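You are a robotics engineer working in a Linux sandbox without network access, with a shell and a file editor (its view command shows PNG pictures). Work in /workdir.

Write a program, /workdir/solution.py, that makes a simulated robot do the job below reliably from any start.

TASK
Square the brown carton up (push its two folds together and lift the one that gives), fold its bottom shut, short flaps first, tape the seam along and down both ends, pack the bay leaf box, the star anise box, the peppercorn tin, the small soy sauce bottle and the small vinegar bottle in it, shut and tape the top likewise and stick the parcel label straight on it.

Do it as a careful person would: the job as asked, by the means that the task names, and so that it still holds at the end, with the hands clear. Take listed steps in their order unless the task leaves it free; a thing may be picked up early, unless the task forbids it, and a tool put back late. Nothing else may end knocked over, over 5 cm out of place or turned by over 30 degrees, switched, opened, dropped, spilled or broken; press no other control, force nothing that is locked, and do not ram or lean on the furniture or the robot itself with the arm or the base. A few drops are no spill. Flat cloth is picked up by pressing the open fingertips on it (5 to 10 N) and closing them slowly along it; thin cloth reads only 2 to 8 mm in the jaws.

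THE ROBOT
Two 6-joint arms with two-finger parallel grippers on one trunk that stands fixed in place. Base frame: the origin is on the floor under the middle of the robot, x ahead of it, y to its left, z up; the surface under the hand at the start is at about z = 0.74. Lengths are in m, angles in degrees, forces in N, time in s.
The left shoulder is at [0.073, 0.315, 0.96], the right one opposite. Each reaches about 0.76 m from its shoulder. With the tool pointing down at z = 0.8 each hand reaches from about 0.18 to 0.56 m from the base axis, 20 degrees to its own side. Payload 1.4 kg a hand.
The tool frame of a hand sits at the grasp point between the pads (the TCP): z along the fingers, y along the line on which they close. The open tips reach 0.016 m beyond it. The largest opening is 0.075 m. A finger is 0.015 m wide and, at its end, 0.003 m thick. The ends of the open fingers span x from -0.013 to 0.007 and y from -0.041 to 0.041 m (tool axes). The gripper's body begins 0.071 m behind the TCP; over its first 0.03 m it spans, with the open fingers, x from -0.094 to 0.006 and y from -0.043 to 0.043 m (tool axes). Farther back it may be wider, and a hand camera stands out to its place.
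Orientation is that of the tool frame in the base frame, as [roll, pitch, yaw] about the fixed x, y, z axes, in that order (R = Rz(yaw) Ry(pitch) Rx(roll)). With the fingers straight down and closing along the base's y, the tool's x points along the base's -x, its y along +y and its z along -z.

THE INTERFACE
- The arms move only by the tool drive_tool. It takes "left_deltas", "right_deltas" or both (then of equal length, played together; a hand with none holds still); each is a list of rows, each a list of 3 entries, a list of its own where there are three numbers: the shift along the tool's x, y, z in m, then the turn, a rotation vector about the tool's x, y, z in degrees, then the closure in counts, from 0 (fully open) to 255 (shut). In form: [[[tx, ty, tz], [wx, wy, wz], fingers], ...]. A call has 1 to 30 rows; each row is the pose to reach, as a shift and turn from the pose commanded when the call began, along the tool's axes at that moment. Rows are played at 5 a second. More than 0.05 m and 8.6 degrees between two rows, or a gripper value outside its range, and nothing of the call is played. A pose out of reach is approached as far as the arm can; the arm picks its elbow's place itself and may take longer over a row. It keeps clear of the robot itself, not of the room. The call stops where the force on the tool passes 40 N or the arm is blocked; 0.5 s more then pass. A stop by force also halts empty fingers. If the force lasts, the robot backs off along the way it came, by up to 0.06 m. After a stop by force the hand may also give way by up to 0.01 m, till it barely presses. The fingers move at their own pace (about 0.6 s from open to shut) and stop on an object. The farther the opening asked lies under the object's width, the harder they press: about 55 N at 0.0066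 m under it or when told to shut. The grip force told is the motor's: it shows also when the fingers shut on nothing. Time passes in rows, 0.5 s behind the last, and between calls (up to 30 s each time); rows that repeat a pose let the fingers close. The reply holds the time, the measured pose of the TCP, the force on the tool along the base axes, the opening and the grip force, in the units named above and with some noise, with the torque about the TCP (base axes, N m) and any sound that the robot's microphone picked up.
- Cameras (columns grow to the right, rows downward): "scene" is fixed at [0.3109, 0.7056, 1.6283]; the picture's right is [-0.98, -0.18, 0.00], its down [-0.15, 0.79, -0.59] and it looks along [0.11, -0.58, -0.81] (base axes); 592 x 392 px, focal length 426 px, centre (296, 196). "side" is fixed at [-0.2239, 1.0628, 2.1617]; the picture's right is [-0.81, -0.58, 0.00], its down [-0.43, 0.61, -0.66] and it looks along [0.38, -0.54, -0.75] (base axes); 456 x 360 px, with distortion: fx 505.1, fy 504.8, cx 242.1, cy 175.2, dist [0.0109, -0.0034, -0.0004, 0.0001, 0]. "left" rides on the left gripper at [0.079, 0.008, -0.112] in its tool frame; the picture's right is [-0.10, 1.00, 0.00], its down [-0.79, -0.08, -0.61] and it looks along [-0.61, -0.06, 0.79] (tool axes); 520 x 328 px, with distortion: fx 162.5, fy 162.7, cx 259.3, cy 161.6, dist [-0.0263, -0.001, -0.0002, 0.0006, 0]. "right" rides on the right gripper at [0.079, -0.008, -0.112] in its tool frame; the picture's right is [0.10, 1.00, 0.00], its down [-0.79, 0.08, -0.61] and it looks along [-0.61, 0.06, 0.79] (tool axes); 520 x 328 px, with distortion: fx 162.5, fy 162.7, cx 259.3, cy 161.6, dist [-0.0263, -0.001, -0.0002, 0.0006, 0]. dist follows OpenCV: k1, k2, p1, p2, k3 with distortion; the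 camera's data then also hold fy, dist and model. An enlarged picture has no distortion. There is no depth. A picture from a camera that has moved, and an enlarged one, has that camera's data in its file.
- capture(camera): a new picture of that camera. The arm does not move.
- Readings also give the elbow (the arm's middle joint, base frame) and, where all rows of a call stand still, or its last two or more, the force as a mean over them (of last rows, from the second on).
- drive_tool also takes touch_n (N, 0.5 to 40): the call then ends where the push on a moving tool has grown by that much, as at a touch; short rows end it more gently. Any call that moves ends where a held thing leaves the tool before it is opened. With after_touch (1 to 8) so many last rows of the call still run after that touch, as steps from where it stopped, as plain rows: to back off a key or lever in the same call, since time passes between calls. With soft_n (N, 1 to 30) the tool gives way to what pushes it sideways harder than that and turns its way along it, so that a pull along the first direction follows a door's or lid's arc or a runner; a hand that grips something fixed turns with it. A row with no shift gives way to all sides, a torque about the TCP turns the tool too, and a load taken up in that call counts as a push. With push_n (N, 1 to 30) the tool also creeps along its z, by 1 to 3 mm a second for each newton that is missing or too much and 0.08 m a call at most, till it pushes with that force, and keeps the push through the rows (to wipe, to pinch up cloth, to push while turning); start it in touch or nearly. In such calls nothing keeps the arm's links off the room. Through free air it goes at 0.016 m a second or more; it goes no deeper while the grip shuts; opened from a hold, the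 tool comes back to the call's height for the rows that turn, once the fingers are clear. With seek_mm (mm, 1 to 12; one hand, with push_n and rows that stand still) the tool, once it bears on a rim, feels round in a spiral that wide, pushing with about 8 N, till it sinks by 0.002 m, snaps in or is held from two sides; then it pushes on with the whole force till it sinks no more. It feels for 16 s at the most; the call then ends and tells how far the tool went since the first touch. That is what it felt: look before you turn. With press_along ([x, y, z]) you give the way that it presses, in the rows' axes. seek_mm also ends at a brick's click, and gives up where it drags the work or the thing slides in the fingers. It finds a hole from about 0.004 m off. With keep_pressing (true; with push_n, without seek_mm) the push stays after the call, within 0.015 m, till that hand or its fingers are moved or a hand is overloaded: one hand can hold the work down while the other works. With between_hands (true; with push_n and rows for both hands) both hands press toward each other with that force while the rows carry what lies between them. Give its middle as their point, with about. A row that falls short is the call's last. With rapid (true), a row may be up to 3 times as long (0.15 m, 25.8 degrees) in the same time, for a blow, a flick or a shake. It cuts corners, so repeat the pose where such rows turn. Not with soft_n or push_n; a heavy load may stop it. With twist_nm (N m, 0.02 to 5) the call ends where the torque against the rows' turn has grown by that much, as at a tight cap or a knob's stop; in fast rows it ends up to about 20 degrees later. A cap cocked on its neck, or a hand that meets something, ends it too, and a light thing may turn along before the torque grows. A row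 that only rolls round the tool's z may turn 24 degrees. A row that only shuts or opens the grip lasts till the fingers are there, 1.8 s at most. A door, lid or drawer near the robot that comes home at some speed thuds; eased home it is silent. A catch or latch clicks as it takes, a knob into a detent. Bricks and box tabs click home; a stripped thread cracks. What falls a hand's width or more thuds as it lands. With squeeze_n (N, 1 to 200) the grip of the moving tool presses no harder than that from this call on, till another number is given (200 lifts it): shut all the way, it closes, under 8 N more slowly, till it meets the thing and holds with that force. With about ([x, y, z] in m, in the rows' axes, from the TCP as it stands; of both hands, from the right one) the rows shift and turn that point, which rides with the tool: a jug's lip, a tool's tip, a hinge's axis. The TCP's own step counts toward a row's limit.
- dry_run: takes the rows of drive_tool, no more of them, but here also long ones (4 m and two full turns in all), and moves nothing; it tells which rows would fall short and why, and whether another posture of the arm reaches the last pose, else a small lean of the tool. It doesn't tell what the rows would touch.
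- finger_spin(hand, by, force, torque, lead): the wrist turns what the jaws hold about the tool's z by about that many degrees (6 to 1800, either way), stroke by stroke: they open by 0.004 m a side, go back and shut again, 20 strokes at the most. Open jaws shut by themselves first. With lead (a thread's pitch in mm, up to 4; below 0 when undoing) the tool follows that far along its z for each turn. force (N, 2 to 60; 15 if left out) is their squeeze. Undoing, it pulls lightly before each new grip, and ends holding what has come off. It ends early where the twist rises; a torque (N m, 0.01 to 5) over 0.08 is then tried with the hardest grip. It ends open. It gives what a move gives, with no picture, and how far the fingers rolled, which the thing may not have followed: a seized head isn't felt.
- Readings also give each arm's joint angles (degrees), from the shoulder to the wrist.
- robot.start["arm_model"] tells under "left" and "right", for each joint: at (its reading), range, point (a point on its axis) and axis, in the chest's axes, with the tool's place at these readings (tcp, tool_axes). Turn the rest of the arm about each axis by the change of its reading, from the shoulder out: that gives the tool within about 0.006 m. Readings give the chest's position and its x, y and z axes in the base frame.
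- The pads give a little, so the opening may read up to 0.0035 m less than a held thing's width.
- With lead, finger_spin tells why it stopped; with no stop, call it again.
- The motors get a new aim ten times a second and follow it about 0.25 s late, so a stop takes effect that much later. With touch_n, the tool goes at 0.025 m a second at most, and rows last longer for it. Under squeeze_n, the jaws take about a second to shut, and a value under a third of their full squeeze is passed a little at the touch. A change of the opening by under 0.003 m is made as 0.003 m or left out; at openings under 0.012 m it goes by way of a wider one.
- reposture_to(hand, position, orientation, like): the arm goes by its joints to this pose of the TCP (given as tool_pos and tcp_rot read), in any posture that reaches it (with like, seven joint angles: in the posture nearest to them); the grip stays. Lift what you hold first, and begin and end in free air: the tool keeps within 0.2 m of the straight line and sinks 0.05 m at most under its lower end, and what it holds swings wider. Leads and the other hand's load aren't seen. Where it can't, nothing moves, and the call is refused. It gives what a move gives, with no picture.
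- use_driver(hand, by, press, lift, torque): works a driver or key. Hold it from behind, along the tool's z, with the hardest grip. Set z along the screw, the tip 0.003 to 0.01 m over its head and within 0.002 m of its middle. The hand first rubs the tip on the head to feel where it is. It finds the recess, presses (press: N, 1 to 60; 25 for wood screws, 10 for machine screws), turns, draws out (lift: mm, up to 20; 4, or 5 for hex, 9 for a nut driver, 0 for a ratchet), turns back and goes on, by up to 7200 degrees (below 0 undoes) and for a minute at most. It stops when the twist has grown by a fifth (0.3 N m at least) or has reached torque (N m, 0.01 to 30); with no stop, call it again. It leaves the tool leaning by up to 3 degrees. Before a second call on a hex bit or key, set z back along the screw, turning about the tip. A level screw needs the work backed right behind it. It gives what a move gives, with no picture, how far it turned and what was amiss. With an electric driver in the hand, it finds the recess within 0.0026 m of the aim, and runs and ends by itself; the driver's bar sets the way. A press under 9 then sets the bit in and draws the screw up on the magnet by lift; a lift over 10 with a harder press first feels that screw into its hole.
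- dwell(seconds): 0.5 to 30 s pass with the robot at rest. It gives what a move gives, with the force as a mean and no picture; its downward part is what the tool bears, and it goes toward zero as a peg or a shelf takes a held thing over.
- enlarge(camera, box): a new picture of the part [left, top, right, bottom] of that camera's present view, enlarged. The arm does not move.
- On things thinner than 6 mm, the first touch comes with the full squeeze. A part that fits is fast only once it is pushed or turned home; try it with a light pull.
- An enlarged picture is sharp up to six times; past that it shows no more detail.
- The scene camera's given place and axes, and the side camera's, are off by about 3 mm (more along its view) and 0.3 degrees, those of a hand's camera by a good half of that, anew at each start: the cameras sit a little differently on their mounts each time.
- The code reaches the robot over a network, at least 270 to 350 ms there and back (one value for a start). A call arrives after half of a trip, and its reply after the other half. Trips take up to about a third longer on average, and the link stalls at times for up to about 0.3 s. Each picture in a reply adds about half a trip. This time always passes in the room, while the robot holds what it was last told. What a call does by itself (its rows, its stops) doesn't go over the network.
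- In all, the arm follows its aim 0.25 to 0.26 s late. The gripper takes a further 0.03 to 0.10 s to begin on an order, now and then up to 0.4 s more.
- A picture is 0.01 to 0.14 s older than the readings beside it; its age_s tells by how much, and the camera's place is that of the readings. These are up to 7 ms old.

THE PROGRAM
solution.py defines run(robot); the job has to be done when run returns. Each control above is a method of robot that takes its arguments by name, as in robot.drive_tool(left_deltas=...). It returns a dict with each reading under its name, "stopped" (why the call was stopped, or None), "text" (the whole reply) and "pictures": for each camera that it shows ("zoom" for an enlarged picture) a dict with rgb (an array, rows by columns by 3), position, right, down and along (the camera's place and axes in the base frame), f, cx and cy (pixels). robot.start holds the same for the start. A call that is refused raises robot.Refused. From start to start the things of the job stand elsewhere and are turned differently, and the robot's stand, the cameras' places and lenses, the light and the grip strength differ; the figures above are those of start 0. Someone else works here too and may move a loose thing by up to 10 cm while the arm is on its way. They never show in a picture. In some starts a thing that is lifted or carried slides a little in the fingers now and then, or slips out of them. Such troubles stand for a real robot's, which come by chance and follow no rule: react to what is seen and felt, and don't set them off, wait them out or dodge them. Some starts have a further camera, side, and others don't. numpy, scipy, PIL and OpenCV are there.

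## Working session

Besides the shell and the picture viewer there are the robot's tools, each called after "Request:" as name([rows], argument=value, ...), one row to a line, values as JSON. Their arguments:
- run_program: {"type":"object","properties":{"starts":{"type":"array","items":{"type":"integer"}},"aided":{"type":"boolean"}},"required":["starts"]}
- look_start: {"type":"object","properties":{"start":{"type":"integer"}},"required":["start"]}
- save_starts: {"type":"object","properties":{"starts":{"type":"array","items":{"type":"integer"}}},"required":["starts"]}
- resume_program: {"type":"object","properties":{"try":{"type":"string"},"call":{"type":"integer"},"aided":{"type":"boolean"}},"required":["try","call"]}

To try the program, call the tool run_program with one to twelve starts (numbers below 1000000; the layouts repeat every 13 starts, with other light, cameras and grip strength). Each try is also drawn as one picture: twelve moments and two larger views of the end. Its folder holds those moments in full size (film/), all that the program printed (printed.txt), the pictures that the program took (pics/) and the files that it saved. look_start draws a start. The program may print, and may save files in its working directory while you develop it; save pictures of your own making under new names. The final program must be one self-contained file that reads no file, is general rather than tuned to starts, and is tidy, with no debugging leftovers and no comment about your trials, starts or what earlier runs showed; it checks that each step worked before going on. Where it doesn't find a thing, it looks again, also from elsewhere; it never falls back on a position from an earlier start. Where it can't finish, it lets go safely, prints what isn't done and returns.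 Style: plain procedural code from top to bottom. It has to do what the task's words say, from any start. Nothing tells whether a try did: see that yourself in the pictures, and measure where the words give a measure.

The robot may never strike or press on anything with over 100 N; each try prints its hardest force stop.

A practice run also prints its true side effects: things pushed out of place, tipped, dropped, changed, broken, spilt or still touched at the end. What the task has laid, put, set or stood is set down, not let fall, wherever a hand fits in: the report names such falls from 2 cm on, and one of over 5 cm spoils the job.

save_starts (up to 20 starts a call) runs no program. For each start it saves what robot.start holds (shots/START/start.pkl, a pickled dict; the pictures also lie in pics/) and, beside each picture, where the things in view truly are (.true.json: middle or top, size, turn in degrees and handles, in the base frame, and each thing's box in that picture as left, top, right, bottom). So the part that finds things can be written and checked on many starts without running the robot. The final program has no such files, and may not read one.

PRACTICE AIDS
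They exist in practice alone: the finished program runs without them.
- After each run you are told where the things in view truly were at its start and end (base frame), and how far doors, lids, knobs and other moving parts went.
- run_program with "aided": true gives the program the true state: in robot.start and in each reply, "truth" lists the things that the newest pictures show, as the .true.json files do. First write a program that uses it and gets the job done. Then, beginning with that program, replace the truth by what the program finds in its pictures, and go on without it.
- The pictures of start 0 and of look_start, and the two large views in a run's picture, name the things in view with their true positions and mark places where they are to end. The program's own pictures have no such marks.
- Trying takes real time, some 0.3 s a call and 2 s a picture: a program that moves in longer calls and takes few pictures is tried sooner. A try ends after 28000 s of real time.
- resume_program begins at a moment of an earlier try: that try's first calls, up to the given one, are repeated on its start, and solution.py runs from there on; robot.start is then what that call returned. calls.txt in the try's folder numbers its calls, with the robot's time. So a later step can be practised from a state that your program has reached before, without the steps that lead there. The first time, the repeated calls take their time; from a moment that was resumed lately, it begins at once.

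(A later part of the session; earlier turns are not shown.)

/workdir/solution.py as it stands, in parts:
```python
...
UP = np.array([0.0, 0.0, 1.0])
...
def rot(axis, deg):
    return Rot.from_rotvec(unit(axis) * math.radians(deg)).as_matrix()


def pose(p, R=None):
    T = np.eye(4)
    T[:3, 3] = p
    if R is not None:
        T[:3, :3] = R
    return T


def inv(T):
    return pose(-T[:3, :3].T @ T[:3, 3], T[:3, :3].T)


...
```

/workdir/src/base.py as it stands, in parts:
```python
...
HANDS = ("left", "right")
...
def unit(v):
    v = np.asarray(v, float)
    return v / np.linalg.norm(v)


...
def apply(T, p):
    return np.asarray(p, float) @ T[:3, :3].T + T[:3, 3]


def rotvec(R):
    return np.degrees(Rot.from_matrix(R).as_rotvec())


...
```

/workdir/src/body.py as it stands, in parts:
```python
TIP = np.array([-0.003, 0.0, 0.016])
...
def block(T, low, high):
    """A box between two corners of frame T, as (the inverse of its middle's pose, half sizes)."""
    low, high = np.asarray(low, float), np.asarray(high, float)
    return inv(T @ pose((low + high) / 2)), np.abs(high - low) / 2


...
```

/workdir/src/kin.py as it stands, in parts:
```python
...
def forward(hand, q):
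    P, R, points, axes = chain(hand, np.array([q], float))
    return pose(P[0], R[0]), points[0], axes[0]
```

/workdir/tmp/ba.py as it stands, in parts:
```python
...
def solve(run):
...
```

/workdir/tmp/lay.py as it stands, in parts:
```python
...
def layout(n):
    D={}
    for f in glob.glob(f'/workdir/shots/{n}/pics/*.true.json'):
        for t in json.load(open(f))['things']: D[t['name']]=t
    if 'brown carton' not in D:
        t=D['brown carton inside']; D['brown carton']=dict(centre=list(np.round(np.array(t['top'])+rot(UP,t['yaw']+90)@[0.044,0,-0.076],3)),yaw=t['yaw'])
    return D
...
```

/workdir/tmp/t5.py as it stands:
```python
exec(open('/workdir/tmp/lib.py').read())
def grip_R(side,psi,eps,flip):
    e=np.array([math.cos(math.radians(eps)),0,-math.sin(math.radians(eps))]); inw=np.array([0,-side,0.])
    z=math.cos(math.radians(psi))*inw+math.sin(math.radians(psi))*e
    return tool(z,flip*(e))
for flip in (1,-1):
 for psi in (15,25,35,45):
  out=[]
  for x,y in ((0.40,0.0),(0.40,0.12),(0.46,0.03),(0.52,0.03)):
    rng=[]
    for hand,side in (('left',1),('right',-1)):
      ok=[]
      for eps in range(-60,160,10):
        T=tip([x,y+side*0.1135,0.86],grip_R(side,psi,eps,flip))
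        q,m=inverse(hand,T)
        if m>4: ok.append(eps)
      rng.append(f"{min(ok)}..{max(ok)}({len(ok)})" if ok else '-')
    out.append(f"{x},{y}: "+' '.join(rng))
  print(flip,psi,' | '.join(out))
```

View /workdir/tmp/a.png

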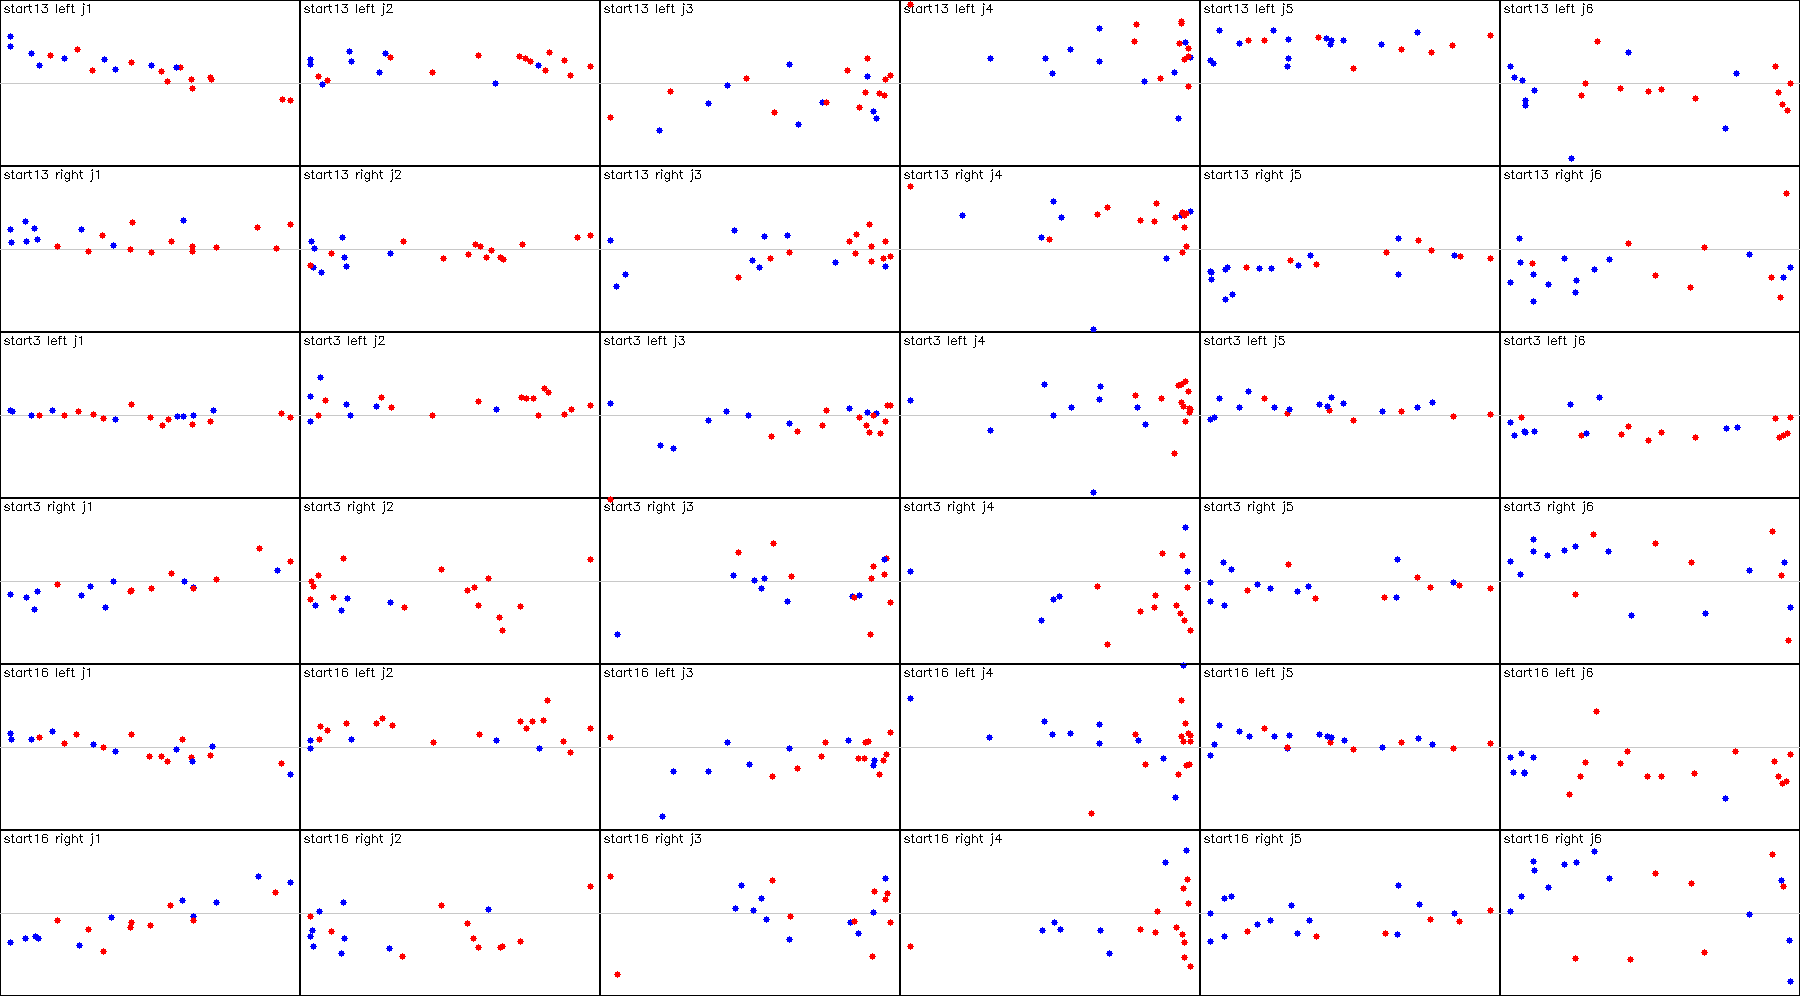

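```bash
cd /workdir && cat > tmp/fit2.py <<'E'
exec(open('/workdir/tmp/lib.py').read())
def sk(v): return np.array([[0,-v[2],v[1]],[v[2],0,-v[0]],[-v[1],v[0],0]])
def design(d,kinds):
    h=d['hand']; F,p,a=forward(h,d['q']); c=apply(F,TIP)
    J=np.vstack([np.cross(a,c-p).T,a.T]); cols=[]
    q=np.radians(d['q']-[10,10,100,40,90,0])
    mass=[(1.2,(p[1]+p[2])/2,1),(1.0,(p[2]+p[3])/2,2),(0.4,p[3],2),(0.4,p[4],3),(0.7,apply(F,[-0.03,0,-0.11]),5)]
    tau=np.array([sum(m*np.cross(a[j],x-p[j])@[0,0,-9.8] for m,x,l in mass if j<=l) for j in range(6)])
    R=F[:3,:3]; Z=np.zeros((3,3))
    for k in kinds:
        cols.append({'off':J,'gain':J*q,'sq':J*q*q,'grav':J*tau/[5,5,5,1,1,1],'gsign':J*np.tanh(tau/0.05),'dir':J*np.sign(d['cmd']-d['before']),'lag':J*np.radians(d['cmd']-d['q'])*20,
          'tool':np.block([[R*0.2,Z],[Z,R]]),'base':np.block([[np.eye(3)*0.2,-sk(c-p[0])],[Z,np.eye(3)]]),
          'links':np.hstack([np.vstack([np.cross(u,c-p[j]),u]).reshape(6,1) for j in range(1,6) for u in [unit(np.cross(a[j],p[j]-p[j-1]+1e-3*a[j-1])),unit(np.cross(a[j],np.cross(a[j],p[j]-p[j-1]+1e-3*a[j-1])))]])}[k])
    y=np.r_[apply(d['Ttrue'],TIP)-apply(d['T'],TIP),np.radians(rotvec(d['Ttrue'][:3,:3]@d['T'][:3,:3].T))]
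    return np.hstack(cols),y
W=np.array([1/0.002]*3+[1/0.005]*3)
runs=['064_start13','064_start3','064_start16']
if __name__=='__main__':
 for kinds in (['off'],['off','gain'],['off','tool','base'],['off','gain','tool','base'],['off','gain','tool','base','grav'],['off','gain','tool','base','gsign'],['off','gain','tool','base','dir'],['off','gain','tool','base','sq'],['off','gain','tool','base','links']):
  s=''
  for run in runs:
    out=pickle.load(open(f'tmp/ba_{run}.pkl','rb'))[0]
    for h in HANDS:
        D=[design(d,kinds) for d in out if d['hand']==h and d['n']>100]; E=[]
        for k in range(len(D)):
            A=np.vstack([a*W[:,None] for i,(a,y) in enumerate(D) if i!=k]); y=np.concatenate([y*W for i,(a,y) in enumerate(D) if i!=k])
            x=np.linalg.solve(A.T@A+np.eye(A.shape[1])/0.03**2,A.T@y); E.append(D[k][1]-D[k][0]@x)
        E=np.array(E); s+=f" | {np.median(np.linalg.norm(E[:,:3],axis=1))*1000:.1f} {np.degrees(np.median(np.linalg.norm(E[:,3:],axis=1))):.2f}"
  print(f"{'+'.join(kinds):28s}",s)
 for run in runs:
    out=pickle.load(open(f'tmp/ba_{run}.pkl','rb'))[0]
    for h in HANDS:
        Y=np.array([design(d,['off'])[1] for d in out if d['hand']==h and d['n']>100]); print(run,h,len(Y),np.percentile(np.linalg.norm(Y[:,:3],axis=1)*1000,[50,90,100]).round(1),np.percentile(np.degrees(np.linalg.norm(Y[:,3:],axis=1)),[50,90,100]).round(1))
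E
python3 tmp/fit2.py
```

```text
off                           | 7.5 0.67 | 4.9 0.66 | 3.3 0.46 | 5.3 0.66 | 5.6 0.62 | 6.2 0.45
off+gain                      | 5.9 0.79 | 4.8 0.70 | 3.3 0.37 | 4.3 0.64 | 5.1 0.54 | 5.1 0.52
off+tool+base                 | 1.7 0.39 | 2.1 0.33 | 1.4 0.35 | 2.1 0.31 | 1.6 0.37 | 1.8 0.29
off+gain+tool+base            | 1.9 0.26 | 1.9 0.27 | 1.5 0.22 | 2.0 0.27 | 1.8 0.24 | 1.6 0.26
off+gain+tool+base+grav       | 2.0 0.20 | 1.4 0.26 | 1.3 0.22 | 1.7 0.22 | 1.6 0.22 | 1.4 0.20
off+gain+tool+base+gsign      | 2.0 0.18 | 1.6 0.24 | 1.4 0.20 | 2.2 0.28 | 1.7 0.24 | 1.8 0.26
off+gain+tool+base+dir        | 1.4 0.20 | 1.8 0.26 | 1.1 0.18 | 2.4 0.23 | 1.5 0.19 | 1.4 0.23
off+gain+tool+base+sq         | 1.8 0.25 | 2.0 0.23 | 1.5 0.23 | 2.1 0.25 | 1.8 0.25 | 1.6 0.23
off+gain+tool+base+links      | 2.2 0.23 | 1.9 0.29 | 1.5 0.24 | 2.0 0.33 | 1.7 0.26 | 1.5 0.25
064_start13 left 22 [ 9.8 16.1 18.1] [3.6 4.3 5. ]
064_start13 right 20 [ 9.6 12.7 13.6] [2.4 3.5 4.7]
064_start3 left 22 [4.3 7.7 8.2] [1.4 2.5 2.8]
064_start3 right 18 [ 8.7 11.8 14.1] [2.  4.3 4.7]
064_start16 left 22 [ 6.2  9.7 11.4] [1.6 2.5 3. ]
064_start16 right 18 [10.  13.2 15.1] [2.3 4.4 4.7]
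```

```bash
cd /workdir && cat > tmp/fit3.py <<'E'
exec(open('/workdir/tmp/fit2.py').read().split("if __name__")[0])
np.set_printoptions(precision=1)
for kinds,sig in ((['off','tool','base'],[0.02,0.04,0.02]),(['off','tool','base','gain','grav','dir'],[0.02,0.04,0.02,0.01,0.01,0.005])):
  for run in runs:
    out=pickle.load(open(f'tmp/ba_{run}.pkl','rb'))[0]
    for h in HANDS:
        D=[design(d,kinds) for d in out if d['hand']==h and d['n']>100]
        A=np.vstack([a*W[:,None] for a,y in D]); y=np.concatenate([y*W for a,y in D])
        x=np.linalg.solve(A.T@A+np.diag(1/np.repeat(sig,6)**2),A.T@y).reshape(-1,6)
        s=f'{run[9:]:2s} {h[0]}'
        for k,v in zip(kinds,x):
            s+=f' {k} '+(str(np.r_[v[:3]*200,np.degrees(v[3:])]) if k in('tool','base') else str(np.degrees(v)))
        print(' '.join(s.split()))
for kinds in (['tool','base'],['tool','off'],['tool'],['tool','base','dir']):
  s=''
  for run in runs:
    out=pickle.load(open(f'tmp/ba_{run}.pkl','rb'))[0]
    for h in HANDS:
        D=[design(d,kinds) for d in out if d['hand']==h and d['n']>100]
        A=np.vstack([a*W[:,None] for a,y in D]); y=np.concatenate([y*W for a,y in D]); x=np.linalg.solve(A.T@A+np.eye(A.shape[1])/0.03**2,A.T@y)
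        E=np.array([y-a@x for a,y in D]); s+=f" | {np.median(np.linalg.norm(E[:,:3],axis=1))*1000:.1f} {np.degrees(np.median(np.linalg.norm(E[:,3:],axis=1))):.2f}"
  print(kinds,s)
E
python3 tmp/fit3.py
```

```text
13 l off [ 0.4 0.4 0.3 3.4 2.4 -0.1] tool [-3.2 -0.5 2.3 0. -0.4 0.6] base [ 9.1 -0.6 -3.5 -0.2 -1.3 -0.4]
13 r off [-0.1 0.2 0.3 2.5 -1.3 -0.5] tool [-0. 0.9 -1.4 -0.1 0. -1.9] base [ 5.9 3.3 -3.7 -0.1 -1.4 -0.1]
3 l off [-0.4 0.2 -0.4 1.4 0.4 -0.4] tool [-0.9 2.5 -1.9 -0.1 -0.2 1.6] base [ 2.2 -5.8 -3.5 -0.3 0. 0.4]
3 r off [ 0.4 0.4 -0. -2.7 -0.5 0.6] tool [ 0.4 2.1 -1. 0.1 -0.2 2.3] base [-1.9 -6.9 0.6 -0.5 -0.7 0.4]
16 l off [-0.2 0.1 -0.2 1.4 0.3 -0.4] tool [-4.2 2.2 1.9 0.1 -0.4 1.5] base [ 3.6 -1.8 -1.3 0. -0.1 0.2]
16 r off [ 0.2 0.3 0.3 -2.9 -0.5 0.6] tool [ 0.3 2.7 -4.6 -0.1 -0.3 2.3] base [-3.2 -3.4 0.7 -0.2 -0.7 0.2]
13 l off [ 0.3 0.6 0.3 3.2 2.2 -0.1] tool [-2.9 -0.3 2.3 0. -0.3 0.6] base [ 9.3 -0.6 -3. -0.1 -1.6 -0.3] gain [-0.2 0. -0.3 -0.3 -0.2 0. ] grav [0. 0. 0.1 0.5 0.2 0.1] dir [-0.1 -0. 0. 0.1 -0. -0. ]
13 r off [-0.1 0.1 0.3 2.1 -1.4 -0.4] tool [-0. 1.1 -1.2 -0.1 0.1 -1.7] base [ 6.3 2.8 -2.8 -0.1 -1.7 -0.1] gain [-0. -0.1 -0.1 -0. -0. -0. ] grav [0. 0.2 0.1 0.6 0.2 0.1] dir [-0.2 0. -0. 0. -0. -0. ]
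3 l off [-0.4 0.3 -0.3 1.1 0.3 -0.4] tool [-0.5 2.5 -1.4 -0. -0. 1.5] base [ 2.8 -5.6 -2.5 -0.3 -0.4 0.4] gain [-0.1 0. -0.1 -0.1 -0.3 -0. ] grav [0. 0.1 0.2 0.5 0.2 0. ] dir [-0.1 0. 0. 0. -0. 0. ]
3 r off [ 0.4 0.2 -0.1 -2.7 -0.7 0.6] tool [ 0.7 2.1 -0.9 0.1 -0.1 2.4] base [-1.6 -6.8 0.7 -0.5 -1. 0.4] gain [-0.1 -0.3 -0.2 -0.1 -0.1 -0. ] grav [0. 0.3 0.1 0.1 0.4 0.2] dir [-0.1 0. -0. -0.1 -0.1 -0. ]
16 l off [-0.2 0.2 -0.1 1. 0.2 -0.4] tool [-3.8 2.2 2.1 0.1 -0.3 1.4] base [ 4.3 -1.6 -0.3 0. -0.5 0.2] gain [-0.1 -0. -0.2 -0.2 -0.2 -0. ] grav [0. 0.1 0.1 0.6 0.3 0.1] dir [-0.1 -0. -0. 0. 0. -0. ]
16 r off [ 0.2 0.1 0.3 -2.9 -0.7 0.6] tool [ 0.5 2.7 -4.6 -0.1 -0.2 2.3] base [-2.7 -3.3 0.9 -0.1 -1. 0.2] gain [-0. -0.3 -0.2 -0.1 -0.1 -0. ] grav [0. 0.3 0.2 0.2 0.4 0.1] dir [-0.1 -0. -0. -0.1 -0.1 -0. ]
['tool', 'base']  | 10.6 2.00 | 7.9 1.40 | 3.2 0.61 | 6.4 0.88 | 3.4 0.69 | 7.0 0.84
['tool', 'off']  | 3.9 0.47 | 3.4 0.58 | 2.7 0.40 | 2.8 0.50 | 2.1 0.37 | 2.1 0.40
['tool']  | 9.2 3.75 | 8.0 1.84 | 4.0 1.33 | 7.5 2.11 | 4.3 1.30 | 7.3 2.41
['tool', 'base', 'dir']  | 8.3 1.65 | 7.9 1.45 | 3.3 0.59 | 4.5 0.98 | 3.4 0.61 | 4.7 0.98
```

```bash
cd /workdir
cat > tmp/l2.py <<'E'
exec(open('/workdir/tmp/lay.py').read().split("if __name__")[0])
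np.set_printoptions(precision=3)
names=set()
for n in range(13):
    D=layout(n); t=D['brown carton']; C=pose([*t['centre'][:2],0.74],rot(UP,t['yaw']+90)); names|=set(D)
    s=f"{n:2d} c={np.array(t['centre'][:2])} {t['yaw']+90:4.0f} "
    for k in ('red tape gun','label feeder','parcel label','goods tray','carton leaflet','bay leaf box'):
        if k in D: s+=f"| {k.split()[-1][:4]} {apply(inv(C),D[k]['centre'])[:2]} {D[k]['yaw']-t['yaw']-90:.0f} "
    print(' '.join(s.split()))
print([k for k in names if 'brown' not in k])
for n in range(13):
    D=layout(n)
    for k in ('carton leaflet','goods tray','label feeder'):
        if k in D and k in names: print(D[k]); names.remove(k)
D=layout(0); t=D['bay leaf box']; B=pose(t['centre'],rot(UP,t['yaw']))
for n in (0,3,5,9):
    D=layout(n); t=D['bay leaf box']; B=pose(t['centre'],rot(UP,t['yaw']))
    print([(k[:8],apply(inv(B),D[k]['centre'])[:2]) for k in D if any(w in k for w in ('anise','tin','bottle','tray'))])
E
python3 tmp/l2.py; ls -la --time-style=full-iso runs/064_start*/film.png runs/064_start13/pics/000_left.png solution.py| cut -c30-
```

```text
0 c=[0.419 0.047] -1 | gun [ 0.056 -0.333] -3 | feed [ 0.077 -0.507] -93 | labe [ 0.051 -0.505] -93 | box [0.245 0.361] 140
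1 c=[0.515 0.101] 0 | gun [-0.053 -0.351] 9 | labe [-0.021 -0.511] -90 | box [0.049 0.251] 41
2 c=[0.51 0.1 ] 0 | labe [-0.033 -0.503] -99 | box [0.143 0.314] 132
3 c=[0.409 0.2 ] 0 | gun [ 0.021 -0.36 ] 0 | labe [ 0.035 -0.51 ] -90 | box [0.203 0.327] 118
4 c=[0.389 0.051] 3 | labe [ 0.007 -0.511] -94 | box [0.241 0.204] 60
5 c=[0.398 0. ] -8 | labe [ 0.117 -0.499] -82 | box [0.137 0.394] 167
6 c=[ 0.407 -0.001] 2 | labe [-0.007 -0.509] -85 | box [0.216 0.318] 116
7 c=[0.388 0.051] -1 | gun [ 0.017 -0.341] 1 | feed [ 0.068 -0.514] -80 | labe [ 0.042 -0.518] -80 | tray [0.07 0.328] 0 | box [0.028 0.264] 0
8 c=[0.409 0.2 ] 0 | gun [ 0. -0.32] -7 | labe [-0.02 -0.508] -101 | box [0.074 0.265] 18
9 c=[ 0.487 -0.004] 2 | gun [ 0.009 -0.342] 2 | feed [ 0.017 -0.502] -99 | labe [-0.008 -0.498] -99 | box [0.129 0.206] 63
10 c=[0.409 0.05 ] 0 | labe [ 0.036 -0.512] -86 | tray [-0.015 0.286] 177 | box [0.03 0.349] 177
11 c=[0.46 0.15] 0 | gun [-0.008 -0.33 ] -1 | labe [ 0.024 -0.518] -76 | box [-0.057 0.37 ] -93
12 c=[0.505 0.056] -11 | gun [ 0.012 -0.344] 6 | feed [ 0.113 -0.504] -79 | labe [ 0.088 -0.509] -79 | tray [-0.054 0.333] 59 | box [-0.021 0.264] 59
['parcel label', 'goods tray', 'small vinegar bottle', 'peppercorn tin', 'red tape gun', 'star anise box', 'label feeder', 'bay leaf box', 'small soy sauce bottle']
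{'name': 'label feeder', 'centre': [0.487, -0.461, 0.777], 'size': [0.12, 0.118, 0.075], 'yaw': -94.0, 'tilt': 0, 'foot_top_z': [0.74, 0.815], 'box': [-22, 195, 35, 234]}
{'name': 'goods tray', 'centre': [0.464, 0.378, 0.746], 'size': [0.19, 0.31, 0.013], 'yaw': -1.0, 'tilt': 0, 'foot_top_z': [0.74, 0.753], 'box': [167, 157, 281, 211]}
[('star ani', array([-0.  ,  0.13])), ('pepperco', array([0.082, 0.169])), ('small so', array([ 0.084, -0.041])), ('small vi', array([0.084, 0.065]))]
[('star ani', array([0.001, 0.13 ])), ('pepperco', array([0.083, 0.17 ])), ('small so', array([ 0.084, -0.041])), ('small vi', array([0.084, 0.064]))]
[('star ani', array([-0.001,  0.13 ])), ('pepperco', array([0.081, 0.17 ])), ('small so', array([ 0.085, -0.039])), ('small vi', array([0.084, 0.065]))]
[('star ani', array([-0.  ,  0.13])), ('pepperco', array([0.082, 0.17 ])), ('small so', array([ 0.084, -0.04 ])), ('small vi', array([0.084, 0.064]))]
558 1970-01-01 00:00:00.000000000 +0000 runs/064_start13/film.png
727 1970-01-01 00:00:00.000000000 +0000 runs/064_start13/pics/000_left.png
129 1970-01-01 00:00:00.000000000 +0000 runs/064_start16/film.png
724 1970-01-01 00:00:00.000000000 +0000 runs/064_start3/film.png
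589 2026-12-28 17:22:16.848884189 +0000 solution.py
```

```bash
cd /workdir && cat exp/t5.py; echo -----; cat exp/f10.py | head -30; cat runs/032_start13/log.txt | cut -c1-260 | head -20; cat runs/033_start13/log.txt | cut -c1-200 | head; cat runs/055_start13/log.txt | cut -c1-150 | sed -n '1,200p' | awk 'NR%2==1'
```

```text
def run(robot):
    resume(robot,'032_start13'); peek()
    C=flat_frame(); c=apply(C,[0,0,0.0785]); B=lying(C)
    bl=true_blocks()+carton_blocks(B,(0,0),(0,0))
    G=lambda e: roof_grip(e,45,-1,-0.04)
    pre=B@pose([0,0,-0.05])@G(32)
    go('left',moved(S['cmd']['left'],[0,0.02,0.03]))
    travel('left',pose([0.3,0.4,0.98],leaning(0,10)),bl)
    travel('right',pre,bl,grip=counts(0.055))
    one('before','scene',c)
    go('right',B@G(32),step=0.008); one('at','scene',c)
    fingers('right',SHUT,squeeze_n=20); tips('shut','right'); one('shut','scene',c)
    path=stand_path(B[:2,3],S['truth']['brown carton']['yaw']+90,(0.42,0.02),0,24)
    es=np.interp(range(25),[0,8,24],[32,10,0])
    for k in range(0,24,6):
        play({'right':[path[i]@G(es[i]) for i in range(k+1,k+7)]}); tips(f'k{k}','right'); one(f'k{k}','scene',c+[0,0,0.05])
    go('right',moved(S['cmd']['right'],-0.014*UP),step=0.004); one('down','scene',c+[0,0,0.05])
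    fingers('right',counts(0.03)); go('right',moved(S['cmd']['right'],0.05*UP)); one('free','scene',c+[0,0,0.05])
-----

def run(robot):
    resume(robot,'049_start13'); lower=(0,0)
    B=standing((0.41,0.0),8); c=B[:3,3]+[0,0,0.05]; peek(); log(brief()); up=dict(left=0,right=0,far=0,near=0)
    bl=lambda: true_blocks()+carton_blocks(B,up,lower)
    pad_fold('left',B,'left',up,lower,'right',here('right'),*SHORT,c,pinched=True,along=-0.028,wait=20); up['left']=88
    B=true_standing(); F=lambda a: flap_grip('far',-0.045,-45,0,1,0.015,a); T=pinch('left',B,F(0),bl(),55)
    pad_fold('right',B,'right',up,lower,'left',here('left'),*LEVEL,c,pinched=True,along=0.028,leave=False); up['right']=88
    off={'left':np.zeros(3)}
    for a in (12,24,36,45): servo({'left':(lifted('left',B@F(a)),-3*UP,flap_frame(B,'far',a)[:3,0]*0.25,UP)},off,tag=f'far{a}')
    shot('far45','side',c,0.22); go('right',moved(S['cmd']['right'],[0,-0.02,0.09]),step=0.015); up['far']=45
    B=true_standing(); log(brief()); pad_fold('right',B,'near',up,lower,'left',here('left'),*LONG,c,along=-0.04); up['near']=50
    travel('right',pose([0.33,-0.3,0.98],leaning(0,10)),bl(),grip=OPEN)
    B=true_standing(); B1=standing((0.43,-0.03),22); off={'left':np.zeros(3)}
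    for s,a in ((0.5,55),(1,63),(1,70),(1,55),(1,42)):
        Bs=blend(B,B1,s); servo({'left':(lifted('left',Bs@F(a)),-4*UP,flap_frame(Bs,'far',a)[:3,0]*(0.3 if a!=42 else 0.1),UP)},off,tag=f'far{a}')
        if a==70: shot('far70','side',c,0.22); robot_wait(10)
    fingers('left',counts(0.025)); go('left',S['cmd']['left']@pose([0,0,-0.055]),step=0.015); shot('far','side',c,0.22); log(brief()); up['far']=40
    B=true_standing(); roof(B,up=up); two('roof',c)
[down] t=6.7 left tip=[0.4016 0.1777 0.7487] lag=[ 0.  1. 15.] F=[-5.3, 4.3, 11.1] w=0.0 right tip=[ 0.396  -0.2275  0.7421] lag=[2. 0. 8.] F=[-1.9, -0.3, 4.7] w=0.0 
h 0.006873537702764332
[touch] t=12.3 left tip=[0.4041 0.1566 0.751 ] lag=[3. 5. 2.] F=[0.7, 5.1, 3.1] w=0.0 right tip=[ 0.3936 -0.2135  0.749 ] lag=[ -1. -12.  -5.] F=[1.4, -5.6, -0.4] w=0.0 
h 0.01058568886979816
f 13 2.0
f 18 18.1
[over] t=32.8 left tip=[0.4076 0.1593 0.7489] lag=[5. 8. 5.] F=[1.0, 4.2, 4.0] w=0.0 right tip=[0.4249 0.0222 0.8701] lag=[-1. -5.  5.] F=[-3.5, -4.4, 3.1] w=0.0 
   truth c=[0.44, 0.033, 0.75] yaw=-84.0 tilt=4 z=[0.74, 0.76] lw=134 rw=134 lbf=0 rbf=-0 ltf=1 bw=46 rtf=-0 bbf=0
   truth c=[0.441, 0.033, 0.742] yaw=-84.0 tilt=0 z=[0.74, 0.743] lw=90 lbf=-0 rbf=0 ltf=1 Fbf=0 Ftf=0 bw=90
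!! stopped None ['right hand out of reach, approached as far as the arm can: row 22 (row 22: joint 3 at its end (1 is at the shoulder); short by 0.009 m and 8.0 degrees)']
before
   truth c=[0.441, 0.033, 0.742] yaw=-84.0 tilt=0 z=[0.74, 0.743] rbf=0 rw=90 bbf=0 Fbf=0 bw=90 rtf=0 lbf=-0
!! stopped None ['right hand out of reach, approached as far as the arm can: row 2 (row 2: joint 3 at its end (1 is at the shoulder); short by 0.009 m and 1.0 degrees)']
at
   truth c=[0.441, 0.033, 0.742] yaw=-84.0 tilt=0 z=[0.74, 0.743] rbf=0 rw=90 bbf=0 bw=90 Fbf=0 rtf=0 lbf=-0
[shut] t=173.1 right tip=[ 0.3009 -0.1687  0.894 ] lag=[2. 1. 1.] F=[1.1, -0.4, 0.3] w=0.0 
shut
   truth c=[0.441, 0.033, 0.742] yaw=-84.0 tilt=0 z=[0.74, 0.743] rbf=0 rw=90 bbf=0 bw=90 Fbf=0 rtf=0 lbf=-0
[k0] t=176.2 right tip=[ 0.3683 -0.0006  0.9778] lag=[ 0.  1. -5.] F=[2.3, 2.2, -1.6] w=0.0 
k0
resumed at 160.9 state of 160.6
before
   truth c=[0.441, 0.033, 0.742] yaw=-84.0 tilt=0 z=[0.74, 0.743] bbf=0 rbf=0 Fbf=0 bw=90 rw=90 lbf=-0 lw=90 btf=0
at
   truth c=[0.453, 0.034, 0.742] yaw=-82.0 tilt=0 z=[0.74, 0.743] bbf=0 rbf=0 bw=90 Fbf=0 rw=90 lbf=-0 lw=90 btf=0
[shut] t=181.8 right tip=[0.3442 0.003  0.9158] lag=[ 6.  7. 24.] F=[0.5, -1.1, 3.2] w=0.0096 
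shut
   truth c=[0.456, 0.034, 0.742] yaw=-82.0 tilt=1 z=[0.74, 0.744] bbf=-8 rbf=0 bw=88 rw=92 Fbf=1 lbf=-0 lw=92 btf=0
[k0] t=184.8 right tip=[ 0.3764 -0.0014  0.9952] lag=[ 6.  3. 12.] F=[1.0, 1.3, -1.6] w=0.0032 
k0
resumed at 225.9 state of 225.9
left left score 0.58 [ 0.17 -0.37 -0.91] [-0.13  0.91 -0.39] [ 0.17 -0.12 -0.98] [-0.16  0.98 -0.15]
l12 l o=[ 2 -0 -0] e=[ 0 -2 2] r o=[-1 -6 3] e=[-3 -2 -1] c=[0.404, 0.001] y=11 sh=88 l=3 r=-1 f=1 b=0
l36 l o=[ 3 -0 -3] e=[-1 3 -1] r o=[ 2 -4 3] e=[-2 -0 -1] c=[0.404, 0.001] y=12 sh=88 l=20 r=-0 f=1 b=0
l62 l o=[ 4 -2 -1] e=[-1 0 1] r o=[ 4 -3 3] e=[-0 -1 -2] c=[0.405, 0.001] y=12 sh=88 l=50 r=0 f=1 b=0
l90 l o=[ 3 -1 1] e=[ 1 -1 -1] r o=[ 3 -1 3] e=[ 2 -3 -1] c=[0.406, 0.002] y=12 sh=88 l=85 r=-0 f=1 b=0
l120 l o=[ 2 2 -0] e=[-0 -2 -1] r o=[1 2 3] e=[ 2 -3 -1] c=[0.405, 0.004] y=12 sh=87 l=115 r=-1 f=1 b=0
l146 l o=[3 3 3] e=[-1 4 -6] r o=[-1 7 3] e=[-0 -2 -2] c=[0.404, 0.008] y=12 sh=86 l=152 r=-1 f=1 b=0
c=[0.402, 0.011] y=12 sh=88 l=92 r=-2 f=1 b=0
right right score 0.63 [ 0.17  0.56 -0.81] [-0.11  0.83  0.55] [-0.03  0.59 -0.81] [-0.05  0.81  0.59]
r12 r o=[ 1 1 -1] e=[-0 -3 1] l o=[ 2 1 -5] e=[ 0 -1 -1] c=[0.406, 0.01] y=12 sh=87 l=92 r=7 f=1 b=-2
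r36 r o=[ 1 6 -3] e=[-1 2 -3] l o=[ 2 2 -5] e=[ 0 -1 -1] c=[0.406, 0.01] y=12 sh=87 l=92 r=36 f=1 b=-2
r62 r o=[2 3 2] e=[ 0 -2 -2] l o=[ 1 3 -5] e=[ 0 -1 -1] c=[0.406, 0.01] y=12 sh=87 l=92 r=56 f=1 b=-2
r90 r o=[1 6 4] e=[ 1 -2 0] l o=[ 0 3 -5] e=[ 1 2 -1] c=[0.406, 0.01] y=12 sh=87 l=92 r=85 f=1 b=-2
far12 l o=[0 0 0] e=[-1 -2 1] c=[0.406, 0.011] y=12 sh=88 l=92 r=90 f=1 b=8
far36 l o=[-0 1 0] e=[3 3 3] c=[0.414, 0.014] y=14 sh=88 l=92 r=93 f=1 b=32
far56 l o=[-4 -3 0] e=[-0 1 5] c=[0.412, 0.012] y=13 sh=89 l=92 r=88 f=1 b=54
far76 l o=[-4 -4 0] e=[ 0 -1 6] c=[0.413, 0.011] y=13 sh=89 l=92 r=89 f=1 b=73
far80 l o=[-4 -3 0] e=[-1 -1 5] c=[0.413, 0.011] y=13 sh=88 l=92 r=89 f=1 b=78
far46 l o=[-3 -2 0] e=[-1 -1 3] c=[0.412, 0.009] y=13 sh=89 l=92 r=88 f=1 b=45
left pinch 0.0024
near24 l o=[-1 -1 0] e=[1 0 1] c=[0.43, 0.014] y=16 sh=91 l=92 r=84 f=23 b=37
near48 l o=[-1 -0 0] e=[-3 1 -2] c=[0.429, 0.012] y=16 sh=89 l=92 r=86 f=48 b=37
near68 l o=[ 3 -0 0] e=[-2 0 0] c=[0.434, 0.01] y=16 sh=89 l=92 r=88 f=68 b=37
near80 l o=[ 5 -0 0] e=[2 0 2] c=[0.44, 0.008] y=16 sh=89 l=92 r=89 f=78 b=37
near46 l o=[ 2 -1 0] e=[ 3 0 -2] c=[0.436, 0.013] y=16 sh=88 l=92 r=88 f=48 b=37
near46 l o=[-0 -2 0] e=[-3 2 1] c=[0.455, -0.029] y=22 sh=89 l=92 r=86 f=47 b=37
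c=[0.469, -0.052] y=25 sh=90 l=92 r=86 f=45 b=37
roof0.03 l o=[-0 -1 -2] e=[-0 3 -3] c=[0.47, -0.053] y=24 sh=90 l=92 r=88 f=64 b=56
roof0.01 l o=[-1 -6 1] e=[ 1 4 -1] c=[0.47, -0.053] y=24 sh=90 l=92 r=89 f=82 b=73
roof0.0 l o=[ -0 -11 2] e=[-2 4 0] c=[0.47, -0.053] y=24 sh=90 l=92 r=90 f=90 b=87
   truth c=[0.4, -0.085, 0.866] yaw=-66.0 tilt=90 z=[0.816, 0.917] lbf=92 bbf=87 Fbf=90 lw=90 bw=90 rbf=90 ltf=1 btf=0
```

```bash
cd /workdir && grep -h -A4 "def roof_grip" exp/*.py | head -12; grep -h -B1 -A12 "def run" exp/f9.py | cut -c1-260; git log --oneline 2>/dev/null | head -3; python3 - <<'E'
import pickle,numpy as np
s=pickle.load(open('/workdir/shots/5/start.pkl','rb'))
print([k for k in s]); print(s['chest position'],s['chest axes']); print({k:(v if k!='rgb' else v.shape) for k,v in s['pictures']['left'].items()})
for n in range(13):
    s=pickle.load(open(f'/workdir/shots/{n}/start.pkl','rb')); print(n,s['left_tool_pos'],s['right_tool_pos'],s['chest position'],'side' in s['pictures'],s['pictures']['scene']['rgb'].shape,round(s['pictures']['scene']['f']),s['pictures']['left']['rgb'].shape,round(s['pictures']['left']['f']),'dist' in s['pictures']['scene'])
E
```

```text
LONG=((0,10,20,32,45,60,75,88,92),([0,10,40,75,100],[0,4,6,6,6]),[-12,0,25,55,75,92])
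def run(robot):
    resume(robot,'033_start13'); lower=(0,0)
    go('right',moved(S['cmd']['right'],0.006*UP))
    B=true_standing(); c=B[:3,3]+[0,0,0.05]; log(brief()); up=dict(left=0,right=0,far=0,near=0)
    pad_fold('left',B,'left',up,lower,'right',here('right'),*SHORT,c); up['left']=88
    B=true_standing(); G=lambda B,a=0: moved(B@flap_grip('far',-0.045,-45,0,1,0.015,a),LIFT['left']*UP)
    travel('left',moved(G(B),0.045*UP),true_blocks()+carton_blocks(B,up,lower),grip=counts(0.045)); go('left',G(B),step=0.012); settle('left',G(B))
    fingers('left',SHUT,squeeze_n=30); tips('shut','left'); fingers('right',counts(0.04)); go('right',moved(S['cmd']['right'],0.05*UP),step=0.015)
    D=standing((0.41,0.0),12)@inv(B); go('left',D@S['cmd']['left'],step=0.008,turn=3); shot('handed','scene',c,0.22); log(brief())
    B=true_standing(); pad_fold('right',B,'right',up,lower,'left',here('left'),*SHORT,c); up['right']=88
    B=true_standing(); pad_fold('right',B,'near',up,lower,'left',here('left'),*LONG,c,along=-0.02)
['stopped', 'text', 'time_s', 'left_tool_pos', 'left_tcp_rot', 'left_contact_force', 'left_wrist_torque', 'left_grip_width', 'left_finger_force', 'left_joint angles', 'left_elbow', 'right_tool_pos', 'right_tcp_rot', 'right_contact_force', 'right_wrist_torque', 'right_grip_width', 'right_finger_force', 'right_joint angles', 'right_elbow', 'chest position', 'chest axes', 'pictures', 'arm_model']
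[0.0002, 0.0, 0.9598] [[1.0, 0.0, 0.0], [0.0, 1.0, 0.0], [0.0, 0.0, 1.0]]
{'position': array([0.1457, 0.5128, 1.1385]), 'right': array([0.099 , 0.9951, 0.0077]), 'down': array([ 0.7893, -0.0832,  0.6083]), 'along': array([ 0.606 , -0.0541, -0.7936]), 'f': 162.5, 'cx': 259.3, 'cy': 161.6, 'fy': 162.7, 'dist': array([-0.0263, -0.001 , -0.0002,  0.0006,  0.    ]), 'model': 'radial', 'age_s': 0.04, 'rgb': (328, 520, 3)}
0 [0.2067, 0.5169, 0.9843] [0.2993, -0.3963, 0.9845] [0.0001, -0.0, 0.9601] True (392, 592, 3) 426 (328, 520, 3) 162 False
1 [0.1912, 0.5247, 0.9847] [0.2737, 0.0002, 0.9866] [0.0001, 0.0, 0.9601] True (392, 592, 3) 475 (328, 520, 3) 162 False
2 [0.1939, 0.5228, 1.0226] [0.2721, -0.0114, 0.9865] [-0.0001, 0.0, 0.96] True (392, 592, 3) 487 (328, 520, 3) 162 False
3 [0.1609, 0.5438, 0.9855] [0.2706, 0.0006, 0.9866] [0.0001, -0.0002, 0.96] True (392, 592, 3) 365 (328, 520, 3) 162 False
4 [0.2093, 0.5135, 0.985] [0.2704, -0.0314, 0.9862] [0.0001, 0.0001, 0.96] True (392, 592, 3) 510 (328, 520, 3) 162 False
5 [0.2246, 0.5064, 1.0252] [0.2654, -0.0689, 0.9865] [0.0002, 0.0, 0.9598] True (392, 592, 3) 340 (328, 520, 3) 162 False
6 [0.2224, 0.5012, 1.0226] [0.2652, -0.0656, 1.0088] [-0.0, 0.0002, 0.96] True (392, 592, 3) 392 (328, 520, 3) 162 False
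7 [0.1956, 0.5201, 0.9853] [0.3045, -0.3874, 0.982] [-0.0001, 0.0, 0.9598] True (392, 592, 3) 538 (328, 520, 3) 162 False
8 [0.1581, 0.5391, 1.0219] [0.2723, 0.0218, 0.9872] [-0.0002, -0.0, 0.9599] True (392, 592, 3) 439 (328, 520, 3) 162 False
9 [0.2387, 0.4891, 0.9842] [0.2826, -0.4329, 0.9836] [0.0, 0.0001, 0.9601] True (392, 592, 3) 406 (328, 520, 3) 162 False
10 [0.2972, 0.2587, 1.0158] [0.2708, -0.0407, 0.9861] [0.0002, 0.0001, 0.9598] True (392, 592, 3) 382 (328, 520, 3) 162 False
11 [0.1631, 0.5431, 1.018] [0.2716, -0.0003, 0.9867] [-0.0001, -0.0, 0.9599] True (392, 592, 3) 538 (328, 520, 3) 162 False
12 [0.2018, 0.5174, 0.9866] [0.3017, -0.3938, 0.984] [-0.0, 0.0, 0.96] True (392, 592, 3) 378 (328, 520, 3) 162 False
```

```bash
cd /workdir && grep -rh -A3 "def roof_grip" exp tmp/*.py runs/033_start13/*.py 2>/dev/null | head -8; ls runs/033_start13; cat runs/033_start13/log.txt | cut -c1-170 | tail -14; grep -l "pinch(" exp/*.py; head -12 runs/049_start13/log.txt | cut -c1-200
```

```text
def roof_grip(eps,beta,flip,along=0.0,deep=0.012):
    """tool pose in the box frame for a grip on the back bottom flap; flap bent out by eps"""
    c,s=math.cos(math.radians(eps)),math.sin(math.radians(eps))
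    e=np.array([0,-s,c]); v=np.array([1.,0,0]); n=np.cross(e,v)
calls.txt
film
film.png
log.txt
m0.jpg
pics
printed.txt
solution.py
state.pkl
   truth c=[0.409, 0.028, 0.788] yaw=-81.0 tilt=25 z=[0.765, 0.811] bbf=-10 rbf=0 bw=92 rw=88 Fbf=1 lbf=-0 btf=0 lw=88
[k6] t=187.3 right tip=[0.4142 0.0001 1.0298] lag=[3. 1. 5.] F=[-3.3, -1.6, -2.2] w=0.0032 
k6
   truth c=[0.377, 0.025, 0.828] yaw=-84.0 tilt=45 z=[0.79, 0.866] bbf=-6 rbf=0 bw=93 rw=87 Fbf=1 lbf=-0 btf=0 lw=87
[k12] t=189.8 right tip=[ 0.4569 -0.0024  1.0261] lag=[1. 0. 1.] F=[-7.0, -3.3, -3.8] w=0.0032 
k12
   truth c=[0.352, 0.021, 0.857] yaw=-87.0 tilt=68 z=[0.81, 0.905] bbf=-2 rbf=0 bw=93 rw=87 Fbf=1 lbf=-0 lw=87 btf=0
[k18] t=192.3 right tip=[ 0.4976 -0.0078  0.9841] lag=[ 1. -1.  0.] F=[-8.9, -2.7, -4.0] w=0.0032 
k18
   truth c=[0.344, 0.018, 0.867] yaw=-88.0 tilt=89 z=[0.816, 0.917] bbf=-1 rbf=0 bw=93 rw=87 Fbf=1 lbf=-0 lw=87 btf=0
down
   truth c=[0.344, 0.018, 0.866] yaw=-88.0 tilt=90 z=[0.816, 0.917] bbf=0 rbf=0 bw=93 rw=87 Fbf=1 lbf=-0 lw=87 btf=0
free
   truth c=[0.344, 0.018, 0.866] yaw=-88.0 tilt=90 z=[0.816, 0.917] bbf=0 rbf=0 bw=93 Fbf=1 lbf=-0 rw=87 lw=87 btf=0
exp/common.py
exp/f10.py
exp/f12.py
resumed at 198.3 state of 198.0
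c=[0.421, 0.021] y=2 sh=87 l=-0 r=0 f=1 b=0
right pinch 0.0028
left pinch 0.0028
c=[0.421, 0.021] y=2 sh=87 l=-0 r=0 f=1 b=0
left left score 0.69 [ 0.34 -0.23 -0.91] [-0.14  0.95 -0.29]
l0 l o=[0 0 0] e=[-2 -0 0] r o=[-2 -9 3] e=[-0 -5 -1] c=[0.404, 0.001] y=12 sh=88 l=1 r=-0 f=1 b=0
l12 l o=[ 1 0 -0] e=[-1 -1 1] r o=[-2 -6 3] e=[-2 -1 -1] c=[0.405, 0.003] y=11 sh=88 l=2 r=-1 f=1 b=0
l24 l o=[ 2 1 -1] e=[-2 2 1] r o=[-1 -5 3] e=[-2 -0 -1] c=[0.405, 0.002] y=11 sh=88 l=10 r=-1 f=1 b=0
l36 l o=[ 3 -1 -1] e=[-2 2 -0] r o=[ 1 -5 3] e=[-2 0 -1] c=[0.405, 0.002] y=11 sh=88 l=21 r=-0 f=1 b=0
l48 l o=[ 4 -2 -1] e=[-1 -3 -3] r o=[ 2 -5 3] e=[-2 -0 -1] c=[0.405, 0.002] y=11 sh=88 l=41 r=-0 f=1 b=0
l62 l o=[ 5 -0 0] e=[-1 1 2] r o=[ 3 -4 3] e=[ 0 -0 -1] c=[0.406, 0.002] y=12 sh=88 l=49 r=-0 f=1 b=0
```

```bash
cd /workdir && grep -A8 "def roof_grip" runs/033_start13/solution.py | tail -9; grep -A12 "^def run" runs/049_start13/solution.py | cut -c1-280
```

```text
def roof_grip(eps,beta,flip,along=0.0,deep=0.012):
    """tool pose in the box frame for a grip on the back bottom flap; flap bent out by eps"""
    c,s=math.cos(math.radians(eps)),math.sin(math.radians(eps))
    e=np.array([0,-s,c]); v=np.array([1.,0,0]); n=np.cross(e,v)
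    z=math.cos(math.radians(beta))*e+math.sin(math.radians(beta))*v
    return pose([along,0.0768,-0.1265+deep],aim(z,flip*n))
def other(h): return 'left' if h=='right' else 'right'
def opening(h): return 0.075*(1-S['grip'][h]/255)
def travel(hand,T,blocks,grip=None,load=None,**o):
def run(robot):
    resume(robot,'033_start13'); lower=(0,0)
    B=true_standing(); c=B[:3,3]+[0,0,0.05]; log(brief()); up=dict(left=0,right=0,far=0,near=0)
    bl=lambda: true_blocks()+carton_blocks(B,up,lower)
    G=dict(right=flap_grip('right',0,30,0,-1,0.015),left=flap_grip('left',0,-30,0,1,0.015))
    go('right',moved(S['cmd']['right'],[-0.02,-0.03,0.01]))
    for h in ('right','left'): pinch(h,B,G[h],bl())
    B=standing((0.41,0.0),8); both({h:[lifted(h,B@G[h])] for h in HANDS},step=0.008,turn=3); log(brief())
    pad_fold('left',B,'left',up,lower,'right',here('right'),*SHORT,c,pinched=True,along=-0.015); up['left']=88
    B=true_standing(); F=lambda a: flap_grip('far',-0.045,-45,0,1,0.015,a); T=pinch('left',B,F(0),bl(),55)
    pad_fold('right',B,'right',up,lower,'left',here('left'),*SHORT,c,pinched=True,along=0.015); up['right']=88
    B=true_standing(); pad_fold('right',B,'near',up,lower,'left',here('left'),*LONG,c,along=-0.02); up['near']=50
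    travel('right',pose([0.33,-0.3,0.98],leaning(0,10)),bl(),grip=OPEN)
```

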